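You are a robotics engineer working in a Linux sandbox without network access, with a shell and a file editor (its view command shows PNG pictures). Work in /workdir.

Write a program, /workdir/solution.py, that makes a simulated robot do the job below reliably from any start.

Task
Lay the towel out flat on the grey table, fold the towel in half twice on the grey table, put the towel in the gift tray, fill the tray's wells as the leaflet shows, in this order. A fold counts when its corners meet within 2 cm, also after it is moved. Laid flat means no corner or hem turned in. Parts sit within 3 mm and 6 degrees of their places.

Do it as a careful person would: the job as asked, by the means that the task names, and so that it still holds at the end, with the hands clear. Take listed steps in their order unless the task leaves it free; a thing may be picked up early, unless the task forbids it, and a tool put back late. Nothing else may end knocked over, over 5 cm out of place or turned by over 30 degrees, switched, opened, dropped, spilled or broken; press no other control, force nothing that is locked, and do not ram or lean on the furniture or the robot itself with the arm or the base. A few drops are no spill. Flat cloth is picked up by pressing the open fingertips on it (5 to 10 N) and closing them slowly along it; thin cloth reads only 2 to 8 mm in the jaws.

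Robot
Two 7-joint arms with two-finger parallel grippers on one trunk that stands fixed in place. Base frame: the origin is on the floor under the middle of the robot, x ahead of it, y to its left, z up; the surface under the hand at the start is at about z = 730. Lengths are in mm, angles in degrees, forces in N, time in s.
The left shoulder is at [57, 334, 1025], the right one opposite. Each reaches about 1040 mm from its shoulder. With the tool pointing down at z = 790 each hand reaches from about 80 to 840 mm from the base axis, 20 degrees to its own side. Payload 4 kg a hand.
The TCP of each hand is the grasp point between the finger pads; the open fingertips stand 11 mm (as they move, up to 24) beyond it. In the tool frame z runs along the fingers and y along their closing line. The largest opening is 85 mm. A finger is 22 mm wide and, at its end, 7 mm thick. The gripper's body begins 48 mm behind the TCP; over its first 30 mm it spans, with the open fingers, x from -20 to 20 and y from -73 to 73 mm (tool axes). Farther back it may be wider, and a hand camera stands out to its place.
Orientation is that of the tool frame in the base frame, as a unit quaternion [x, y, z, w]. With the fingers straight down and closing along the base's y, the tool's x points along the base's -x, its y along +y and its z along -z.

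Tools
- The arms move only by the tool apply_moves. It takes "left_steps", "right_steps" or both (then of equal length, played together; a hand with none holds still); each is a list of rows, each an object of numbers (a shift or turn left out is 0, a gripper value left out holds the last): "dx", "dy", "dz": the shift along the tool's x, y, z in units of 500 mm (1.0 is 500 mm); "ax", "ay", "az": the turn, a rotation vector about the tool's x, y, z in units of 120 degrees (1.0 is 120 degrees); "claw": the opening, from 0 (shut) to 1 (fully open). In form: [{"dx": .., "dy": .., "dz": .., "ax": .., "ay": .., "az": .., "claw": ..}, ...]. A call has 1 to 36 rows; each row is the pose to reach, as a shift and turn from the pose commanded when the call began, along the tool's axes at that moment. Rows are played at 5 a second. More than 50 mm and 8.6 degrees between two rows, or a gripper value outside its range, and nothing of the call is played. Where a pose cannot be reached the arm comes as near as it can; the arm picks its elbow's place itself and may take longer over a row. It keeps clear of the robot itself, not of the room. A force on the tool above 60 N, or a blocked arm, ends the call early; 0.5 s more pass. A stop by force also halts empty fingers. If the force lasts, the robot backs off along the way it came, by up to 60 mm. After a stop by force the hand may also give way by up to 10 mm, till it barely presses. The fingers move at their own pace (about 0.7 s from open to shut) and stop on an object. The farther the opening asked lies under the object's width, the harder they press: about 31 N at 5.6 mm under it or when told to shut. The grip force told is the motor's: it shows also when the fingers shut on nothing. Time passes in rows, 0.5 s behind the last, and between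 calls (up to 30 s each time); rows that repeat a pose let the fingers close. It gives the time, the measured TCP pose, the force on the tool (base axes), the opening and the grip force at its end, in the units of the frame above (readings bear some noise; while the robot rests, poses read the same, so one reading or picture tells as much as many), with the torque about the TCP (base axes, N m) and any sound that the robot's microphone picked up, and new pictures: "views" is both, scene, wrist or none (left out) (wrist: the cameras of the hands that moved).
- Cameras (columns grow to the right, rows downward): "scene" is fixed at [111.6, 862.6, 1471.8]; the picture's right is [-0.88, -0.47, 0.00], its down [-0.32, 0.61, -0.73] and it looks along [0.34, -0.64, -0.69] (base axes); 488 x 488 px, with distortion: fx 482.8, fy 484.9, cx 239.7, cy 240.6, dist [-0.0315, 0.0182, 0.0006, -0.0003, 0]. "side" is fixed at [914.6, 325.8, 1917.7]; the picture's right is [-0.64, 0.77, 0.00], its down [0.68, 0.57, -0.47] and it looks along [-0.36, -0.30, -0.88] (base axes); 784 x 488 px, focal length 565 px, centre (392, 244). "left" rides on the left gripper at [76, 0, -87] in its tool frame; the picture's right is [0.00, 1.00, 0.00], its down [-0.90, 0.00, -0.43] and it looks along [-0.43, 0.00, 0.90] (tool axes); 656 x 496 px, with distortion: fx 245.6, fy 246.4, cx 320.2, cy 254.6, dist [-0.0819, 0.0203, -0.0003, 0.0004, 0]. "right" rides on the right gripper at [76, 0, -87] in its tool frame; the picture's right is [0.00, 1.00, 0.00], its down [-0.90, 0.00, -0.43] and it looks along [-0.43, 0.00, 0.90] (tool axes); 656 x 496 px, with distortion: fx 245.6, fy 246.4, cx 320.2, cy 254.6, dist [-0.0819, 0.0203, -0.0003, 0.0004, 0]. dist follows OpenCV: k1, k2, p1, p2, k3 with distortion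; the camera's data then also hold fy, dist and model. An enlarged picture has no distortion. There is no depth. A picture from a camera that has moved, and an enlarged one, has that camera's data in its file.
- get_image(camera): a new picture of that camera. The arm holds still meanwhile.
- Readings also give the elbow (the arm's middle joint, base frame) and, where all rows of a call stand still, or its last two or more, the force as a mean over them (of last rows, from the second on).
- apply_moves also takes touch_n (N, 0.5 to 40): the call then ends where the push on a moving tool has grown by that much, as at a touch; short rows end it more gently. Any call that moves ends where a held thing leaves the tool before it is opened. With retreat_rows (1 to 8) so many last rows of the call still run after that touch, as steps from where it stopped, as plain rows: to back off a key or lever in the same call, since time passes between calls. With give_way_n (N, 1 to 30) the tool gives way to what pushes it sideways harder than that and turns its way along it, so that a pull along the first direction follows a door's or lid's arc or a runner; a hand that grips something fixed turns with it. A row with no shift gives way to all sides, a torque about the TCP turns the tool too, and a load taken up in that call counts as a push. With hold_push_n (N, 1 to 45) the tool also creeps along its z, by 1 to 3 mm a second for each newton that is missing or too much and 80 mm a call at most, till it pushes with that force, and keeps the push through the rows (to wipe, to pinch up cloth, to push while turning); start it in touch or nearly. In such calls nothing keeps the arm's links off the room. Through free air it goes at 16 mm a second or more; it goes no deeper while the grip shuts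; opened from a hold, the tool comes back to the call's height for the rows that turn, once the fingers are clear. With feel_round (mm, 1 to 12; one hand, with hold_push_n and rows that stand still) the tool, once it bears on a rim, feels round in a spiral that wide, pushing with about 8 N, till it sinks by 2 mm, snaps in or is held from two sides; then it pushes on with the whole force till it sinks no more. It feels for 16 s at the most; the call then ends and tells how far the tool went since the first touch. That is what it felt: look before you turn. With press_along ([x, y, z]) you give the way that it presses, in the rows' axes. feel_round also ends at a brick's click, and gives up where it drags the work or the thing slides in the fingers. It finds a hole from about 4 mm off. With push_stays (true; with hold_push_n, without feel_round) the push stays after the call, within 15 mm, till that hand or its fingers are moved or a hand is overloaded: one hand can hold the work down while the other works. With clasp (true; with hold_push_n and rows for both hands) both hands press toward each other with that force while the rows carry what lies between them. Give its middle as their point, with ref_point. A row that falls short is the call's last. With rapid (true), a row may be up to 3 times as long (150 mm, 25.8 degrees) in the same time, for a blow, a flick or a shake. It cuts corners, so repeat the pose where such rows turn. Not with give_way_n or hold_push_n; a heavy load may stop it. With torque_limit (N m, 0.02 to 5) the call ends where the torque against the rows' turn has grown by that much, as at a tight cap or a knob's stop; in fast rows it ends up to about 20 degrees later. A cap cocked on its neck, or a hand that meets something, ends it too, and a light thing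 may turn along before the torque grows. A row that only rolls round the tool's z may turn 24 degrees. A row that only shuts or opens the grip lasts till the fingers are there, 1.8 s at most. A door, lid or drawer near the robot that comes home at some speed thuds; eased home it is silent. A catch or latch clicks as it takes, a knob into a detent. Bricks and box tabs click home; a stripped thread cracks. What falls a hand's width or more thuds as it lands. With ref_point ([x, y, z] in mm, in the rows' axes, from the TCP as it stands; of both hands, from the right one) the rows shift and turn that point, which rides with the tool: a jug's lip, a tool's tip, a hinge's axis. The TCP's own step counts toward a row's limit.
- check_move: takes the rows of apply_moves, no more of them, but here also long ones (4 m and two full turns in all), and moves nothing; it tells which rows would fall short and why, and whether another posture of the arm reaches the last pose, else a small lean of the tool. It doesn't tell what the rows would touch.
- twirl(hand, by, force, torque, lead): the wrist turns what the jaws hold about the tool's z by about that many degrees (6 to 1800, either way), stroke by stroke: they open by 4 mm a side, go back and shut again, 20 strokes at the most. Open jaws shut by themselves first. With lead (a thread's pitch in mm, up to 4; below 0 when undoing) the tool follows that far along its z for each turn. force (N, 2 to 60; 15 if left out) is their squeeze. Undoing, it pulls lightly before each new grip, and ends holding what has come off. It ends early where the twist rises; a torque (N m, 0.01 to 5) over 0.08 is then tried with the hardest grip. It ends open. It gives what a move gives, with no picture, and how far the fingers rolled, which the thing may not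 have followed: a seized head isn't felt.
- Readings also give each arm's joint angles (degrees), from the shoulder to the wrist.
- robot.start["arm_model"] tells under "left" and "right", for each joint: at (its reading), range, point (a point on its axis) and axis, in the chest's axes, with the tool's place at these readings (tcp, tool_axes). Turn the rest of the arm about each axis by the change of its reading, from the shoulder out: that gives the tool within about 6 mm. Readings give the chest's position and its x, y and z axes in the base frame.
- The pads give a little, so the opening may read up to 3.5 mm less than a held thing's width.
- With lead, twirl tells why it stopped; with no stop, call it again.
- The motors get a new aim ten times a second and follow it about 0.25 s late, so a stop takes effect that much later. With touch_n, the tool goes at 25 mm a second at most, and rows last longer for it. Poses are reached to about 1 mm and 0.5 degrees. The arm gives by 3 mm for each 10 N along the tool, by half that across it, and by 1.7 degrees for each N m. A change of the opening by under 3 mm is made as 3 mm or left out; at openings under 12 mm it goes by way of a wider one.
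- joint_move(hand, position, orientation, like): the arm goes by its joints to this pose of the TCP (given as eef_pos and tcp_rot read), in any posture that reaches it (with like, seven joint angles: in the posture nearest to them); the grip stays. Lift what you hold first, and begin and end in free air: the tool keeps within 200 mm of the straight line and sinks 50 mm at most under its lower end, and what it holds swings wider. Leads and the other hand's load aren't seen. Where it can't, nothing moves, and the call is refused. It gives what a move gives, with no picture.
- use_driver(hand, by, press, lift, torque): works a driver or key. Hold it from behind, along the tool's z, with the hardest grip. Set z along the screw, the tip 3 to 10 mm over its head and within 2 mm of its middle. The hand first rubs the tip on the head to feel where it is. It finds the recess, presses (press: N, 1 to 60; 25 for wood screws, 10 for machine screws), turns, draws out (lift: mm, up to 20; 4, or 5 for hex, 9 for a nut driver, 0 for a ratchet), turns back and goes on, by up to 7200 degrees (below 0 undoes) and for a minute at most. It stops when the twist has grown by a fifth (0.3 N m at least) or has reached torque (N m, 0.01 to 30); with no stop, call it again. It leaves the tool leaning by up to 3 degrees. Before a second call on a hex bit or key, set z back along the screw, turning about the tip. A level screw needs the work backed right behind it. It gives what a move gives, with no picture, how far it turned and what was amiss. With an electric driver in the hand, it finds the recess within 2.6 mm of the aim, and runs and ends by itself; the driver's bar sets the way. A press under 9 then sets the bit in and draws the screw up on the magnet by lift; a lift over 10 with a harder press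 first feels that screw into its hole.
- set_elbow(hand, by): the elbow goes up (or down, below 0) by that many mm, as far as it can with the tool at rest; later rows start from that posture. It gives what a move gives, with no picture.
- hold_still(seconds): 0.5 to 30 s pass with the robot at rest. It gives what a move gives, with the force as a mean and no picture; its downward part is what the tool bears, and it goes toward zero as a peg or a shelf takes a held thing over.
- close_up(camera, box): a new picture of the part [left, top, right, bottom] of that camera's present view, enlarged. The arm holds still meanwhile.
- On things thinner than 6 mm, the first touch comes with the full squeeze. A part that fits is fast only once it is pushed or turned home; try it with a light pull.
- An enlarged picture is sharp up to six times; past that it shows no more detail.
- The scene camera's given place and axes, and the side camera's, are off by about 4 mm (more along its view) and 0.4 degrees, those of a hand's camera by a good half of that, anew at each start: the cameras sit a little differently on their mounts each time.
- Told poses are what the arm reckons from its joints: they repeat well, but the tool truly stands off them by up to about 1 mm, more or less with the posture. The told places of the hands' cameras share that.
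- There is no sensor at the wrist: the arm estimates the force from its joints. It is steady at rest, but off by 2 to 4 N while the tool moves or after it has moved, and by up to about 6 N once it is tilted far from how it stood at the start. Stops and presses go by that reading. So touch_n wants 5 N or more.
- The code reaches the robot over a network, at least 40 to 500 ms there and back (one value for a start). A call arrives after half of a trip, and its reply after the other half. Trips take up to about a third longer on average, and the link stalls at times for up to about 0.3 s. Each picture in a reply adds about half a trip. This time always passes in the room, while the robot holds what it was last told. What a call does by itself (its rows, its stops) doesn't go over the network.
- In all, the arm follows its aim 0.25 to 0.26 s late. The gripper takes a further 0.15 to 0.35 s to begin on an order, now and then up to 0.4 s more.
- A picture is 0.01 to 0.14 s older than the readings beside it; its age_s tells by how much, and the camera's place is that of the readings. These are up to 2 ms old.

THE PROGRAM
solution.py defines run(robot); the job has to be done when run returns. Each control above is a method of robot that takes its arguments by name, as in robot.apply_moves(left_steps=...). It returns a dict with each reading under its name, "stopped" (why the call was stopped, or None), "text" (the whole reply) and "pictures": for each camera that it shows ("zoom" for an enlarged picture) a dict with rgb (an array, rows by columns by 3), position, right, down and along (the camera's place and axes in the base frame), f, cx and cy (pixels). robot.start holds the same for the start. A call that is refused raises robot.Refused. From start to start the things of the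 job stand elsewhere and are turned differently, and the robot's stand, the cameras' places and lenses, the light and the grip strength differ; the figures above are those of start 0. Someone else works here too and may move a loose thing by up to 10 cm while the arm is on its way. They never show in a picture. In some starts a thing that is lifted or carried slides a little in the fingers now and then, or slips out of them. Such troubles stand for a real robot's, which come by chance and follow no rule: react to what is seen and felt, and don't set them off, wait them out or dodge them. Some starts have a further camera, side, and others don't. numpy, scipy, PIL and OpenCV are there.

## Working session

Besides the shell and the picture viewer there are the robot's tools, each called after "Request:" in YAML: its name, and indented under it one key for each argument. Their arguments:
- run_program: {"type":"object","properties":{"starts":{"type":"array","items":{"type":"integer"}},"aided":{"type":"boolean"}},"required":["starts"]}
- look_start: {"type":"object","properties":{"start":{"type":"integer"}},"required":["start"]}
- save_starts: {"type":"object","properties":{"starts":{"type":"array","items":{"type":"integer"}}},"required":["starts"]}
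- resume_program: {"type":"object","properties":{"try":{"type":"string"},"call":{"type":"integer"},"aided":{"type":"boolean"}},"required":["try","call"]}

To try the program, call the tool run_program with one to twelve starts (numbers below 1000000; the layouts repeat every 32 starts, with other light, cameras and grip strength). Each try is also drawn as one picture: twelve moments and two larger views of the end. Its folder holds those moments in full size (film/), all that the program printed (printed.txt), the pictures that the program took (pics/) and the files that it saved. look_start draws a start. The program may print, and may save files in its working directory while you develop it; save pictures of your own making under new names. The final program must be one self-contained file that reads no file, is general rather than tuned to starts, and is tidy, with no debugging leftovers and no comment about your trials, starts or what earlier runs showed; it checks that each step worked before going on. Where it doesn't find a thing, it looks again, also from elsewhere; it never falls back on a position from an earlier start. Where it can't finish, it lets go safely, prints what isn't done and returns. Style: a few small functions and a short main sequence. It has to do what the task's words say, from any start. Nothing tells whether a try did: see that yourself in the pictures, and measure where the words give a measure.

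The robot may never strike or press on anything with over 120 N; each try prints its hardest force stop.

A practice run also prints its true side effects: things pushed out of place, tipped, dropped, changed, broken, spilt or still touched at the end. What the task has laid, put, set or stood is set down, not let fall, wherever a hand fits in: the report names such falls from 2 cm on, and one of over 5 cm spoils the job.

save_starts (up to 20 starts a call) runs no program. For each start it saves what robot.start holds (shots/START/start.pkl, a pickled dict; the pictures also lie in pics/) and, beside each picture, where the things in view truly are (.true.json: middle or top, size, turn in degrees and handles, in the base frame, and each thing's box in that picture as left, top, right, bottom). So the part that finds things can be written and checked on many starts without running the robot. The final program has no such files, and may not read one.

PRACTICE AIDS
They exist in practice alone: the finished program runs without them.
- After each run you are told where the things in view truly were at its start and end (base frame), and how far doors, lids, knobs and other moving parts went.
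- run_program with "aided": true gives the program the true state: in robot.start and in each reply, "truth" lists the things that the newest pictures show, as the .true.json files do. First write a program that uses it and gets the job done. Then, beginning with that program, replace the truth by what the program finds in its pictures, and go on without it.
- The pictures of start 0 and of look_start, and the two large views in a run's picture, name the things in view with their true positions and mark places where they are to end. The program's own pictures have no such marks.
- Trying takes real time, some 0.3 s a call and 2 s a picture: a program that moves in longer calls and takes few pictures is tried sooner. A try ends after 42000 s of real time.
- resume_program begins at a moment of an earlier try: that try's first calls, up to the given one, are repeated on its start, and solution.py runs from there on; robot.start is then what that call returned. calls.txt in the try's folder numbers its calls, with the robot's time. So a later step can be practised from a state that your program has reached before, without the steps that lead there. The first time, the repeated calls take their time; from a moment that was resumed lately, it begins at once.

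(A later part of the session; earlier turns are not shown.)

```bash
cd /workdir; cat src/a_core.py src/f_main.py; cat dev/dbg.py; cat dev/build.sh dev/mk.sh dev/mkt.sh dev/lg.sh; cat dev/z6.py
```

```text
"""Lays the towel out, folds it twice, puts it in the gift tray and fills the tray's wells.

Lengths are in mm and angles in degrees, in the base frame. A pose is the array
[x, y, z, yaw, lean along x, lean along y] of a hand whose fingers point down; its
place is that of the shut fingertips.
"""
import itertools

import cv2
import numpy as np
from scipy import ndimage, optimize
from scipy.spatial.transform import Rotation

BOTH = ("left", "right")
OTHER = {"left": "right", "right": "left"}
SIDE = {"left": 1, "right": -1}
SHOULDER = {"left": np.array([57, 334, 1025]), "right": np.array([57, -334, 1025])}
REACH = (265, 722)           # from the shoulder to the wrist's middle
UPPER_ARM, FOREARM, WRIST_BEND = 420, 314, 113
TIP = 24.5                   # from the TCP to the shut fingertips
WRIST = 310 + TIP            # from the wrist's middle to the shut fingertips
CAMERA = (76, 87 + TIP)      # a hand's camera stands this far beside and behind them
FINGER = ((13, (41, 52), 100), (15, (41, 72), 62), (21, (41, 76), 45))   # half width, y span, z from the camera
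ELBOW_UP = [0, 20, 0, 80, 0, 80, 0]
TABLE = 730
X, Y = np.array([1., 0.]), np.array([0., 1.])


class Failed(Exception):
    """A step did not work out."""


# ---------------------------------------------------------------- geometry

def unit(v):
    return np.asarray(v, float) / max(np.linalg.norm(v), 1e-9)


def length(v):
    return np.linalg.norm(v, axis=-1)


def heading(angle):
    return np.array([np.cos(np.radians(angle)), np.sin(np.radians(angle))])


def bearing(v):
    return np.degrees(np.arctan2(v[1], v[0]))


def across(v):
    return np.array([-v[1], v[0]])


def turning(angle):
    return np.array([heading(angle), heading(angle + 90)]).T


def nearest(angle, to, period=360):
    """The angle, less whole periods, that is nearest to another."""
    return to + (angle - to + period / 2) % period - period / 2


def pose(xy, z, yaw=0., lean=(0., 0.)):
    return np.array([xy[0], xy[1], z, yaw, lean[0], lean[1]], float)


def shifted(p, xy=(0, 0), z=0):
    return p + pose(xy, z)


def leaning(lean):
    return Rotation.from_rotvec([lean[1], -lean[0], 0], degrees=True)


def axes(p):
    """The tool's x, y and z at a pose, as columns."""
    turn = leaning(p[4:]) * Rotation.from_euler("z", p[3], degrees=True)
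    return turn.as_matrix() @ np.diag([-1., 1., -1.])


def reaches(hand, p):
    """Whether the arm gets to a pose with its elbow up and its wrist not bent to the limit."""
    wrist = p[:3] - WRIST * axes(p)[:, 2] - SHOULDER[hand]
    out, far = length(wrist[:2]), length(wrist)
    if out < REACH[0] or far > REACH[1]:
        return False
    slope = np.arctan2(wrist[2], out) - np.arccos((FOREARM ** 2 + far ** 2 - UPPER_ARM ** 2) / (2 * FOREARM * far))
    return np.append(np.cos(slope) * unit(wrist[:2]), np.sin(slope)) @ axes(p)[:, 2] > np.cos(np.radians(WRIST_BEND))


def in_reach(hand, p, way=None):
    """The pose, leaning no more than the arm needs to get there (along a given way, or radially)."""
    way = unit(p[:2] - SHOULDER[hand][:2]) if way is None else way
    leans = (p + pose((0, 0), 0, 0, way * angle) for angle in sorted(range(-44, 45, 2), key=abs))
    return next((q for q in leans if reaches(hand, q)), p)


def easy_yaw(hand, xy):
    """The yaw in the middle of the wrist's range, with the camera facing away from the shoulder."""
    return bearing(np.subtract(xy[:2], SHOULDER[hand][:2])) + 180 * SIDE[hand]


def maximise(score, start, step):
    options = {"initial_simplex": np.vstack([start, start + step * np.eye(len(start))]), "xatol": .02, "maxfev": 400}
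    return optimize.minimize(lambda v: -score(v), start, method="Nelder-Mead", options=options).x


# ---------------------------------------------------------------- pictures

def project(cam, points):
    """Pixels of points in a picture."""
    v = np.asarray(points, float) - cam["position"]
    depth = np.maximum(v @ cam["along"], 1)
    x, y = v @ cam["right"] / depth, v @ cam["down"] / depth
    k1, k2 = cam.get("dist", (0, 0))[:2]
    r2 = x * x + y * y
    gain = 1 + k1 * r2 + k2 * r2 * r2
    return np.stack([cam["cx"] + cam["f"] * gain * x, cam["cy"] + cam.get("fy", cam["f"]) * gain * y], -1)


def shades(cam, image, xy, z):
    """Values of an image made from a picture, at places on a level plane."""
    pixel = project(cam, np.column_stack([xy, np.broadcast_to(z, len(xy))]))
    return ndimage.map_coordinates(image, pixel.T[::-1], order=1, mode="nearest")


def past_fingers(cam):
    """The pixels of a hand's picture that its open fingers leave free."""
    free = np.ones(cam["rgb"].shape[:2], np.uint8)
    tool = np.array([[0, -.9, -.43], [1, 0, 0], [0, -.43, .9]]) @ [cam["right"], cam["down"], cam["along"]]
    for side in (1, -1):
        finger = [(x * half - CAMERA[0], y * side, z) for half, ys, z in FINGER for x in (1, -1) for y in ys]
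        cv2.fillConvexPoly(free, cv2.convexHull(project(cam, cam["position"] + finger @ tool).astype(np.int32)), 0)
    return free


class Plan:
    """A picture as seen from straight above on a level plane; columns run along x, rows along y."""

    def __init__(self, cam, low, high, z, scale=1.):
        self.cam, self.low, self.z, self.scale = cam, np.asarray(low, float), z, scale
        x, y = np.meshgrid(*(np.arange(a, b, 1 / scale) for a, b in zip(low, high)))
        self.xy = np.dstack([x, y])
        pixel = project(cam, np.dstack([x, y, np.full_like(x, z)])).astype(np.float32)
        self.rgb = cv2.remap(cam["rgb"], pixel, None, cv2.INTER_LINEAR, borderMode=cv2.BORDER_REPLICATE)
        self.seen = cv2.remap(past_fingers(cam), pixel, None, cv2.INTER_NEAREST) > 0

    def places(self, pixels):
        return self.low + np.reshape(pixels, (-1, 2)) / self.scale

    def shows_whole(self, patch):
        return not (morph(np.pad(patch, 1), cv2.MORPH_DILATE, 2) & ~np.pad(self.seen, 1)).any()

    def at(self, image, xy):
        """Values of an image of this plan at places."""
        pixel = (np.asarray(xy) - self.low) * self.scale
        return ndimage.map_coordinates(image.astype(np.float32), [pixel[..., 1], pixel[..., 0]], order=1)


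def tints(rgb, grey=None):
    """Log brightness, and the log of red and blue over green, all against the table's grey."""
    r, g, b = np.moveaxis(np.log(blurred(rgb, .8) + 6), -1, 0)
    maps = np.array([g, r - g, b - g])
    if grey is None:
        grey = (abs(maps[1]) < .3) & (abs(maps[2]) < .3) & (g > np.log(50))
    return maps - np.median(maps[:, grey], axis=1)[:, None, None]


def blurred(image, sigma):
    return cv2.GaussianBlur(image.astype(np.float32), (0, 0), sigma)


def disc(radius):
    return cv2.getStructuringElement(cv2.MORPH_ELLIPSE, (2 * int(radius) + 1,) * 2)


def morph(image, operation, radius):
    if image.dtype == bool:
        return cv2.morphologyEx(image.astype(np.uint8), operation, disc(radius)) > 0
    return cv2.morphologyEx(image, operation, disc(radius))


def blobs(mask, least=1):
    """The connected patches of a mask, largest first."""
    count, labels, stats, _ = cv2.connectedComponentsWithStats(mask.astype(np.uint8))
    order = sorted(range(1, count), key=lambda i: -stats[i, cv2.CC_STAT_AREA])
    return [labels == i for i in order[:12] if stats[i, cv2.CC_STAT_AREA] >= least]


def outline(mask):
    found, _ = cv2.findContours(mask.astype(np.uint8), cv2.RETR_EXTERNAL, cv2.CHAIN_APPROX_NONE)
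    return max(found, key=cv2.contourArea)[:, 0]


# ---------------------------------------------------------------- the robot

class Hands:
    """Moves the two hands through poses and takes pictures with their cameras."""

    def __init__(self, robot):
        self.robot, self.now = robot, robot.start
        self.aim, self.lens = {}, {}
        for hand in BOTH:
            wrist_turn = SIDE[hand] * self.now[hand + "_joint angles"][6]
            self.aim[hand] = self.measured(hand, easy_yaw(hand, self.now[hand + "_eef_pos"]) - wrist_turn)

    def untwist(self):
        """Brings arms whose shoulders have wound backward into the usual posture."""
        for hand in BOTH:
            swing, bend = self.now[hand + "_joint angles"][:2]
            if bend < 0 or abs(swing) > 110:
                self.lift([hand], max(1, TABLE + 340 - self.aim[hand][2]))
                place = [400, float(np.clip(self.aim[hand][1] * SIDE[hand], 300, 650) * SIDE[hand]), TABLE + 380]
                try:
                    self.now = self.robot.joint_move(hand=hand, position=place, orientation=[1, 0, 0, 0], like=ELBOW_UP)
                except self.robot.Refused as refusal:
                    print(f"The {hand} arm keeps its posture: {refusal}")
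                self.aim[hand] = self.measured(hand, 180 * SIDE[hand])

    def measured(self, hand, near_yaw):
        turn = Rotation.from_quat(self.now[hand + "_tcp_rot"])
        z = turn.apply([0, 0, 1])
        lean = unit(z[:2]) * np.degrees(np.arccos(np.clip(-z[2], -1, 1)))
        yaw = bearing((leaning(lean).inv() * turn).apply([-1, 0, 0]))
        return np.array([*(self.now[hand + "_eef_pos"] + TIP * z), nearest(yaw, near_yaw), *lean])

    def width(self, hand):
        return self.now[hand + "_width"]

    def force(self, hand):
        return np.array(self.now[hand + "_contact_force"])

    def move(self, ways, step=45, claw=None, wait=0, **options):
        """Leads hands through their lists of poses in step; returns why they stopped early, or None."""
        ways = {hand: np.vstack([self.aim[hand], way]) for hand, way in ways.items()}
        rows = {hand: [] for hand in ways}
        for k in range(1, max(map(len, ways.values()), default=0)):
            legs = [way[k] - way[k - 1] for way in ways.values()]
            count = max(max(length(d[:3]) / step, length(d[3:]) / 8) for d in legs)
            for hand, way in ways.items():
                rows[hand] += list(np.linspace(way[k - 1], way[k], max(1, int(np.ceil(count))) + 1)[1:])
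        rows = {hand: part + part[-1:] * wait for hand, part in rows.items()}
        for first in range(0, max(map(len, rows.values()), default=0), 36):
            stopped = self.play({hand: part[first:first + 36] for hand, part in rows.items()}, claw, options)
            if stopped:
                return stopped

    def play(self, rows, claw, options):
        steps = {hand + "_steps": [self.row(hand, p, opening) for p, opening in zip(part, np.broadcast_to(claw, len(part)))]
                 for hand, part in rows.items()}
        self.now = self.robot.apply_moves(**steps, **options)
        reached = {hand: self.measured(hand, (self.aim[hand][3] + part[-1][3]) / 2) for hand, part in rows.items()}
        off = [reached[hand] - part[-1] for hand, part in rows.items()]
        short = any(length(d[:3]) > 12 or length(d[3:]) > 4 for d in off)
        astray = self.now["stopped"] or short or "hold_push_n" in options
        self.aim.update(reached if astray else {hand: part[-1] for hand, part in rows.items()})
        return self.now["stopped"] or ("fell short" if short else None)

    def row(self, hand, p, claw):
        frame = axes(self.aim[hand])
        shift = frame.T @ (p[:3] - self.aim[hand][:3] - TIP * (axes(p) - frame)[:, 2]) / 500
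        turn = Rotation.from_matrix(frame.T @ axes(p)).as_rotvec(degrees=True) / 120
        row = dict(zip(("dx", "dy", "dz", "ax", "ay", "az"), map(float, [*shift, *turn])))
        return row if claw is None else {**row, "claw": min(1., float(claw) / 85)}

    def grip(self, which, claw):
        """Opens or shuts the fingers and waits till they stand still."""
        self.move({hand: self.aim[hand] for hand in which}, claw=claw, wait=3)
        for _ in range(3):
            before = [self.width(hand) for hand in which]
            if all(abs(width - claw) < 4 for width in before):
                return
            self.move({hand: self.aim[hand] for hand in which})
            if np.allclose(before, [self.width(hand) for hand in which], atol=.5):
                return

    def lift(self, which, by, **options):
        return self.move({hand: in_reach(hand, shifted(self.aim[hand], z=by)) for hand in which}, **options)

    def out_of_way(self, hand, y):
        """The goal, if it needs one, that takes the other hand clear of a hand at this y."""
        other = OTHER[hand]
        aside = in_reach(other, pose((380, y + 420 * SIDE[other]), TABLE + 290, 180 * SIDE[other]))
        return {other: aside} if (self.aim[other][1] - y) * SIDE[other] < 380 else {}

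    def travel(self, goals, height=TABLE + 110, claw=None):
        """Up to a safe height, over to the goals and down to them; a hand with no goal stands aside."""
        if len(goals) == 1:
            (hand, goal), = goals.items()
            goals = {**goals, **self.out_of_way(hand, goal[1])}
        ways = {}
        for hand, goal in goals.items():
            start = self.aim[hand]
            ways[hand] = [in_reach(hand, shifted(start, z=max(0, height - start[2]))),
                          in_reach(hand, shifted(goal, z=max(0, height - goal[2]))), goal]
        return self.move(ways, claw=claw)

    def look(self, hand, low, high, height, z=TABLE, turn=0):
        """An enlarged picture of a rectangle from a camera this high above the table."""
        self.untwist()
        yaw = 180 * SIDE[hand] + turn
        xy = np.add(low, high) / 2 + (CAMERA[0] - .15 * height) * heading(yaw)
        self.travel({hand: in_reach(hand, pose(xy, TABLE + height - CAMERA[1], yaw))}, claw=85)
        return self.zoom(hand, low, high, z)

    def picture(self, hand):
        cam = self.robot.get_image(camera=hand)["pictures"][hand]
        self.lens[hand] = cam, self.measured(hand, 0)
        return cam

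    def zoom(self, hand, low, high, z):
        """An enlarged picture of a level rectangle."""
        if hand not in self.lens:
            self.picture(hand)
        cam, then = self.lens[hand]
        here = self.measured(hand, 0)
        corners = np.array([[x, y, z] for x in (low[0], high[0]) for y in (low[1], high[1])])
        pixels = project(cam, (corners - here[:3]) @ axes(here) @ axes(then).T + then[:3])
        size = np.array(cam["rgb"].shape[1::-1])
        half = size * min(.5, max(np.ptp(pixels, axis=0) / size) / 2)
        middle = np.clip((pixels.min(0) + pixels.max(0)) / 2, half, size - half)
        box = [int(v) for v in (*(middle - half), *(middle + half))]
        return self.robot.close_up(camera=hand, box=box)["pictures"]["zoom"]

# ---------------------------------------------------------------- the job

def pack_towel(hands, site):
    """Lays the towel flat, folds it twice and puts it in the tray, beginning anew where a step went wrong."""
    for _ in range(8):
        lay_flat(hands, site)
        if fold_and_pack(hands, site):
            return
        set_down(hands, site)
    raise Failed("the towel would not lie flat, fold evenly and stay so in the tray")


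def hands_clear(hands):
    """Lowers what a hand still holds till it touches, lets go and lifts both hands."""
    for hand in BOTH:
        if hands.now[hand + "_gripper_force"] > 5 and hands.width(hand) > 1:
            hands.move({hand: shifted(hands.aim[hand], z=TABLE + 10 - hands.aim[hand][2])}, step=5, touch_n=5)
            let_go(hands, [hand], hands.width(hand) + 25)
        hands.lift([hand], max(1, TABLE + 200 - hands.aim[hand][2]))


def run(robot):
    hands = Hands(robot)
    steps = {"making room": clear_room, "folding and packing the towel": pack_towel, "filling the wells": fill_wells}
    try:
        site = Site(hands)
        for name in list(steps):
            steps[name](hands, site)
            del steps[name]
        print("Done: the folded towel is in the gift tray and the six wells are filled.")
    except (Failed, robot.Refused) as trouble:
        print(f"Not done: {', '.join(steps)} ({trouble}).")
    hands_clear(hands)
# ---- debug wrapper (never part of the final program)
import pickle, time, functools
class D: flip=1; shares=((.06,.94),(.2,.8)); back=55; press=(2,5); only1=0; q=None; ims=[]; thick=(1.5,2.8); depth=(27,42); up=-1; snaps=0; sides=0; n=0; robot=None; hands=None; truth=None; t0=time.time(); tag=''; pulls=[]; folding=0
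def log(*a):
    with open('log.txt','a') as f: print('%5.0f'%(D.hands.now['clock'] if D.hands else 0),*[np.round(x,1).tolist() if isinstance(x,(np.ndarray,float,np.floating)) else x for x in a],file=f)
def true(name,cam='scene'):
    r=D.robot.get_image(camera=cam); return [t for t in r.get('truth') or [] if name in t['name']]
def tcorners():
    t=[t for t in D.truth or [] if t['name']=='towel']
    return (np.array(t[0]['own_corners']),t[0]['lies_open']) if t else (None,None)
def ttowel(tag=''):
    c,o=tcorners()
    if c is not None and tag=='hang': log('  hang z',(c[:,2]-730).astype(int).tolist())
    return c
def snap(name,P=None,size=700,cam='scene'):
    if P is None: r=D.robot.get_image(camera=cam); p=r['pictures'][cam]
    else:
        if not hasattr(D,cam): setattr(D,cam,D.robot.get_image(camera=cam)['pictures'][cam])
        c=getattr(D,cam); px=project(c,np.array(P,float)); H,W=c['rgb'].shape[:2]
        s=min(size*c['f']/((np.array(P)-c['position'])@c['along'])/2,W/2-1); sy=s*H/W
        x=np.clip(px[0],s,W-s-1);y=np.clip(px[1],sy,H-sy-1)
        r=D.robot.close_up(camera=cam,box=[int(v) for v in(x-s,y-sy,x+s,y+sy)]); p=r['pictures']['zoom']
    D.truth=r.get('truth'); D.n+=1; cv2.imwrite('s%02d_%s.jpg'%(D.n,name),p['rgb'][...,::-1]); ttowel(name)
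class Spy:
    def __init__(s,r): s.r=r; s.start=r.start; s.Refused=r.Refused; s.calls=0
    def __getattr__(s,k):
        f=getattr(s.r,k)
        def g(**a):
            r=f(**a); s.calls+=1
            if r.get('truth') and r.get('pictures'): D.truth=r['truth']
            if r.get('stopped') and 'as much as was asked' not in r['stopped']: log('  STOP',r['stopped'].split(';')[0][11:],'at',np.array(r['left_eef_pos']),np.array(r['right_eef_pos']))
            return r
        return g
def keep(kind,**k):
    D.n+=1; name='s%02d_%s'%(D.n,kind); pickle.dump(dict(k,truth=D.truth),open(name+'.pkl','wb')); return name
def wrap(name,after):
    f=globals().get(name)
    def g(*a,**k):
        r=f(*a,**k); after(r,*a,**k); return r
    globals()[name]=g
_hi=Hands.__init__
def _hinit(s,r): _hi(s,r); D.hands=s
Hands.__init__=_hinit
_pl=Hands.play
def _play(s,rows,*a):
    r=_pl(s,rows,*a)
    if r=='fell short': log('  SHORT',*[x for h in rows for x in(h[0],rows[h][-1].round().astype(int).tolist(),'at',s.aim[h][:4].round().astype(int).tolist())],s.now['text'][s.now['text'].find('short')-60:][:200].replace('\n',' '))
    return r
Hands.play=_play
def gaps():
    c,o=tcorners()
    return '' if c is None else 'open %.2f '%o+(' '.join('%d,%d'%tuple((c[i]-c[j])[:2]) for i in range(4) for j in range(i+1,4) if length(c[i]-c[j])<100) if o>.35 else quad())*D.folding
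_ti=Towel.__init__
def _tinit(s,cam,*a,**k):
    name=keep('towel',cam=cam,args=a); _ti(s,cam,*a,**k); s.name=name
    if D.tag or s.mask is None: return
    im=s.plan.rgb[...,::-1].copy(); cv2.polylines(im,[outline(s.mask)],True,(0,0,255))
    c=ttowel()
    for i,q in enumerate(c if c is not None else []): cv2.circle(im,tuple(int(v) for v in q[:2]-s.plan.low),4,[(255,0,255),(0,255,255),(255,0,0),(0,255,0)][i],-1)
    s.im=im; cv2.imwrite(name+'.jpg',im.transpose(1,0,2)); q=s.corners()
    log(name,'#%d'%D.robot.calls,'share %.2f'%s.share,'sides',length(q-np.roll(q,-1,0)).round().astype(int).tolist(),'blunt %d'%max(length(s.ring-p).min() for p in q),gaps())
Towel.__init__=_tinit
_ec=two_views
def two_views(*a):
    D.tag='x'; r=_ec(*a); D.tag=''; D.folding=1; q=np.mean([t.corners() for t in r],0); c,o=tcorners()
    log('views #%d'%D.robot.calls,length(q-np.roll(q,-1,0)).round().astype(int).tolist(),gaps(),*(['skew',np.array([t.skew() for t in r]),'true %.1f'%true_skew()] if .4<r[0].share<.7 else ['over',np.array([t.overhangs() for t in r])] if r[0].share<.4 else [])); return r
def true_skew():
    c,_=tcorners()
    if c is None: return 0
    top,low=(c[[0,3]],c[[1,2]]) if c[[0,3],2].mean()>c[[1,2],2].mean() else (c[[1,2]],c[[0,3]])
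    return (top-low)[:,1].mean()
def _tips(r,t,*a):
    log('  hem %.2f span %d'%(r[1],length(r[0][0]-r[0][1])))
    for q in r[0]: cv2.circle(t.im,tuple(int(v) for v in q-t.plan.low),10,(0,0,255),2)
    cv2.imwrite(t.name+'.jpg',t.im.transpose(1,0,2))
wrap('best_tips',_tips)
def quad(way=None):
    c,o=tcorners()
    if c is None: return ''
    c=c[np.argsort(-c[:,2])]; return ' '.join('%d,%d'%tuple(v) for v in (c-c.mean(0))[:,:2].round())+' max %d'%max(length(a-b) for a in c for b in c)
wrap('draw_out',lambda r,h,way,*a:log('  drawn',r,h.width('left'),h.width('right')))
def state(tag):
    h=D.hands
    if D.snaps: snap(tag,(*middle_of(h),745),330)
    else: D.truth=D.robot.get_image(camera='scene').get('truth')
    c,o=tcorners()
    if c is not None: log('  C',tag,*['%d,%d,%d'%tuple(v) for v in (c-(0,0,730)).round()],'w',h.width('left'),h.width('right'))
def pic2(tag):
    h=D.hands
    for n in BOTH:
        if n not in h.lens: h.picture(n)
        p=h.aim[n][:2]; cam=h.zoom(n,p-45,p+45,TABLE+15); im=cv2.resize(cam['rgb'][...,::-1],(330,250))
        cv2.putText(im,'%s %s %.1f'%(tag,n[0],h.width(n)),(5,20),0,.6,(0,0,255),2); D.ims.append(im); cv2.imwrite('m.jpg',np.hstack(D.ims))
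wrap('lay_over',lambda r,*a:state('over'))
wrap('second_fold',lambda r,*a:(log('  way',r),state('swept')))

wrap('pinch',lambda r,h,spots,*a,**k:log('  pinch',*['%s(%d,%d) lean %d w %.1f F %d'%(n[0],*spots[n][:2],length(spots[n][4:]),h.width(n),h.force(n)[2]) for n in spots]))
wrap('stretch',lambda r,h,m:(log('  stretch',*D.pulls[:1],*D.pulls[1:][-5:],'w',h.width('left'),h.width('right')),open('pulls.txt','a').write(' '.join(D.pulls)+'\n'),D.pulls.clear()))
wrap('trail',lambda r,h,s,hand:log('  trail',hand))
wrap('draw_in',lambda r,*a:log('  draw_in'))
wrap('lay_down',lambda r,h,s,e:e and log('  to edge'))
def leaflet():
    r=D.robot.get_image(camera='scene'); t=[t for t in r.get('truth') or [] if 'leaf' in t['name'] and 'box' in t]
    if t:
        b=np.clip(t[0]['box'],0,487); cv2.imwrite('leaflet.jpg',D.robot.close_up(camera='scene',box=[int(b[0]),int((b[1]+b[3])/2-20),int(b[2]),int(b[3])])['pictures']['zoom']['rgb'][...,::-1])
_pi=parts_in
def parts_in(cam,low,high,fallen):
    name=keep('parts',cam=cam,args=(low,high),fallen=list(fallen)); D.spool=0; r=_pi(cam,low,high,fallen); o=[]
    T=[t for t in D.truth or [] if any(k in t['name'] for k in('spool','cedar','soap'))]
    for p in r:
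        t=min(T,key=lambda t:length(p.xy-t['centre'][:2]),default=None)
        o.append('%s%s(%d,%d)'%(p.name,'' if p.stands else '_LYING%d'%p.turn,*p.xy)+('' if t is None else '[%s %.0f]'%(t['name'][:2],length(p.xy-t['centre'][:2]))))
    ((o or D.spool) and log(name,' '.join(o),'m%.2f'%D.spool if D.spool else '')); return r
wrap('survey',lambda r,h,s,w,*a:log('survey',*['%s%s:%.1f'%(p.name,'' if p.stands else 'L',p.doubt) for p in r]))
wrap('grasp',lambda r,h,hand,g,w:r or log('  grasp failed',hand,g,h.width(hand)))
wrap('shake_out',lambda r,*a:(log('  shake_out'),setattr(D,'folding',0)))
wrap('lies_in_tray',lambda r,*a:log('  in tray',r,np.array(D.sides)))
_wv=well_in_view
def well_in_view(h,s,k):
    z=h.zoom; got=[]; h.zoom=lambda *a:(got.append(z(*a)),got[0])[1]
    r=_wv(h,s,k); del h.zoom; name=keep('well',cam=got[0],tray=s.tray.copy(),k=k); im=got[0]['rgb'][...,::-1].copy()
    for q in project(got[0],np.column_stack([r[0]+(well_rim(k)[0]-(WELLS[k][1],WELL_ROW))@turning(s.tray[2]).T,np.full(40,RIM)])): cv2.circle(im,tuple(int(v) for v in q),1,(255,0,0),-1)
    cv2.imwrite(name+'.jpg',im); r[1]>.65 or log('  well',k,r[0],'c %.2f'%r[1]); return r
def _filled(r,h,s,k,*a):
    r or log('fill',k,r)
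wrap('fill_well',_filled)
_mt=Site.measure_tray
def _mtr(s,*a): _mt(s,*a); log('tray',s.tray,'match %.2f contrast %.2f'%(D.match,D.contrast))
Site.measure_tray=_mtr
_un=Hands.untwist
def _unt(s):
    q={h:s.now[h+'_joint angles'] for h in BOTH}; _un(s)
    for h in BOTH:
        if q[h][1]<0 or abs(q[h][0])>110: log('  untwist',h,np.array(q[h]).astype(int).tolist(),np.array(s.now[h+'_joint angles']).astype(int).tolist())
Hands.untwist=_unt
def tpart(xy):
    t=[t for t in D.robot.get_image(camera='right').get('truth') or [] if any(k in t['name'] for k in('spool','cedar','soap'))]
    t=min(t,key=lambda t:length(xy-t['centre'][:2]),default=None); return t and (t['name'][:6],t['centre'],t['yaw'],t['tilt'])
_fi=fish_out
def fish_out(h,s,p):
    log('  fish',p.name,p.xy,'%d'%p.turn,np.array(p.size),'%.2f'%p.doubt,tpart(p.xy)); _fi(h,s,p)
wrap('stand_up',lambda r,h,p:log('  stand_up',p.name,tpart(p.xy) or [(t['name'][:6],t['tilt']) for t in true(p.name)]))
_si=Site.__init__
def _sinit(s,h): _si(s,h); log('site',s.tray,'%.2f'%D.match,s.near,s.far,s.right,s.left)
Site.__init__=_sinit
wrap('hands_clear',lambda r,h:leaflet())
wrap('out_of_tray',lambda r,*a:log('  out_of_tray'))
wrap('insert',lambda r,h,s,k,seat:log('  insert',k,r,h.measured('right',-180)[:3]-seat[:3]))
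_run=run
def run(robot):
    D.robot=Spy(robot)
    try: _run(D.robot)
    except Exception as e:
        import traceback; log("CRASH",repr(e),[(f.name,f.lineno) for f in traceback.extract_tb(e.__traceback__)][-4:])
    finally: log('END real %.0f'%(time.time()-D.t0))
#!/bin/bash
# build.sh main.py [nodebug]
cd /workdir; cat src/a_core.py src/b_site.py src/c_cloth.py src/d_seeparts.py src/e_parts.py $1 > solution.py
[ -z "$2" ] && cat dev/dbg.py >> solution.py
python3 -c "import ast;ast.parse(open('solution.py').read())"
#!/bin/bash
# mk.sh yN.py "params"
cd /workdir; (cat dev/yh.py dev/zh.py dev/$1; echo "$2") > dev/cur.py; dev/build.sh dev/cur.py
#!/bin/bash
# towel-only build
cd /workdir; sed 's/, "filling the wells": fill_wells//; s/range(8)/range(3)/' src/f_main.py > dev/cur.py; dev/build.sh dev/cur.py
#!/bin/bash
# lg.sh RUN [starts] : short log
for d in $(ls -d /workdir/runs/$1_start* | sort -t t -k3 -n); do s=${d##*start}; [ -n "$2" ] && [[ ",$2," != *",$s,"* ]] && continue; echo "== $s"; grep -v -E "${3:-_parts|^ *[0-9]+ pick}" $d/log.txt | sed -E 's/^ +//; s/  +/ /g; s/, /,/g; s/_towel #[0-9]+//; s/ lean 0//g; s/ F -?[0-9]+//g; s/share //; s/sides //' | cut -c1-230 | awk '{k=$2} k==p&&k=="SHORT"{next} {p=k; print}'; done
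def run(robot):
    h=Hands(robot); site=site_of(*SITE); D.folding=1; D.snaps=1; exec(SET)
    way=second_fold(h,site,two_views(h,site)); two_views(h,site)
    if TRAY_TOO: log('tray',to_tray(h,site,way))
SITE=(425,-375);SET='';TRAY_TOO=1
```

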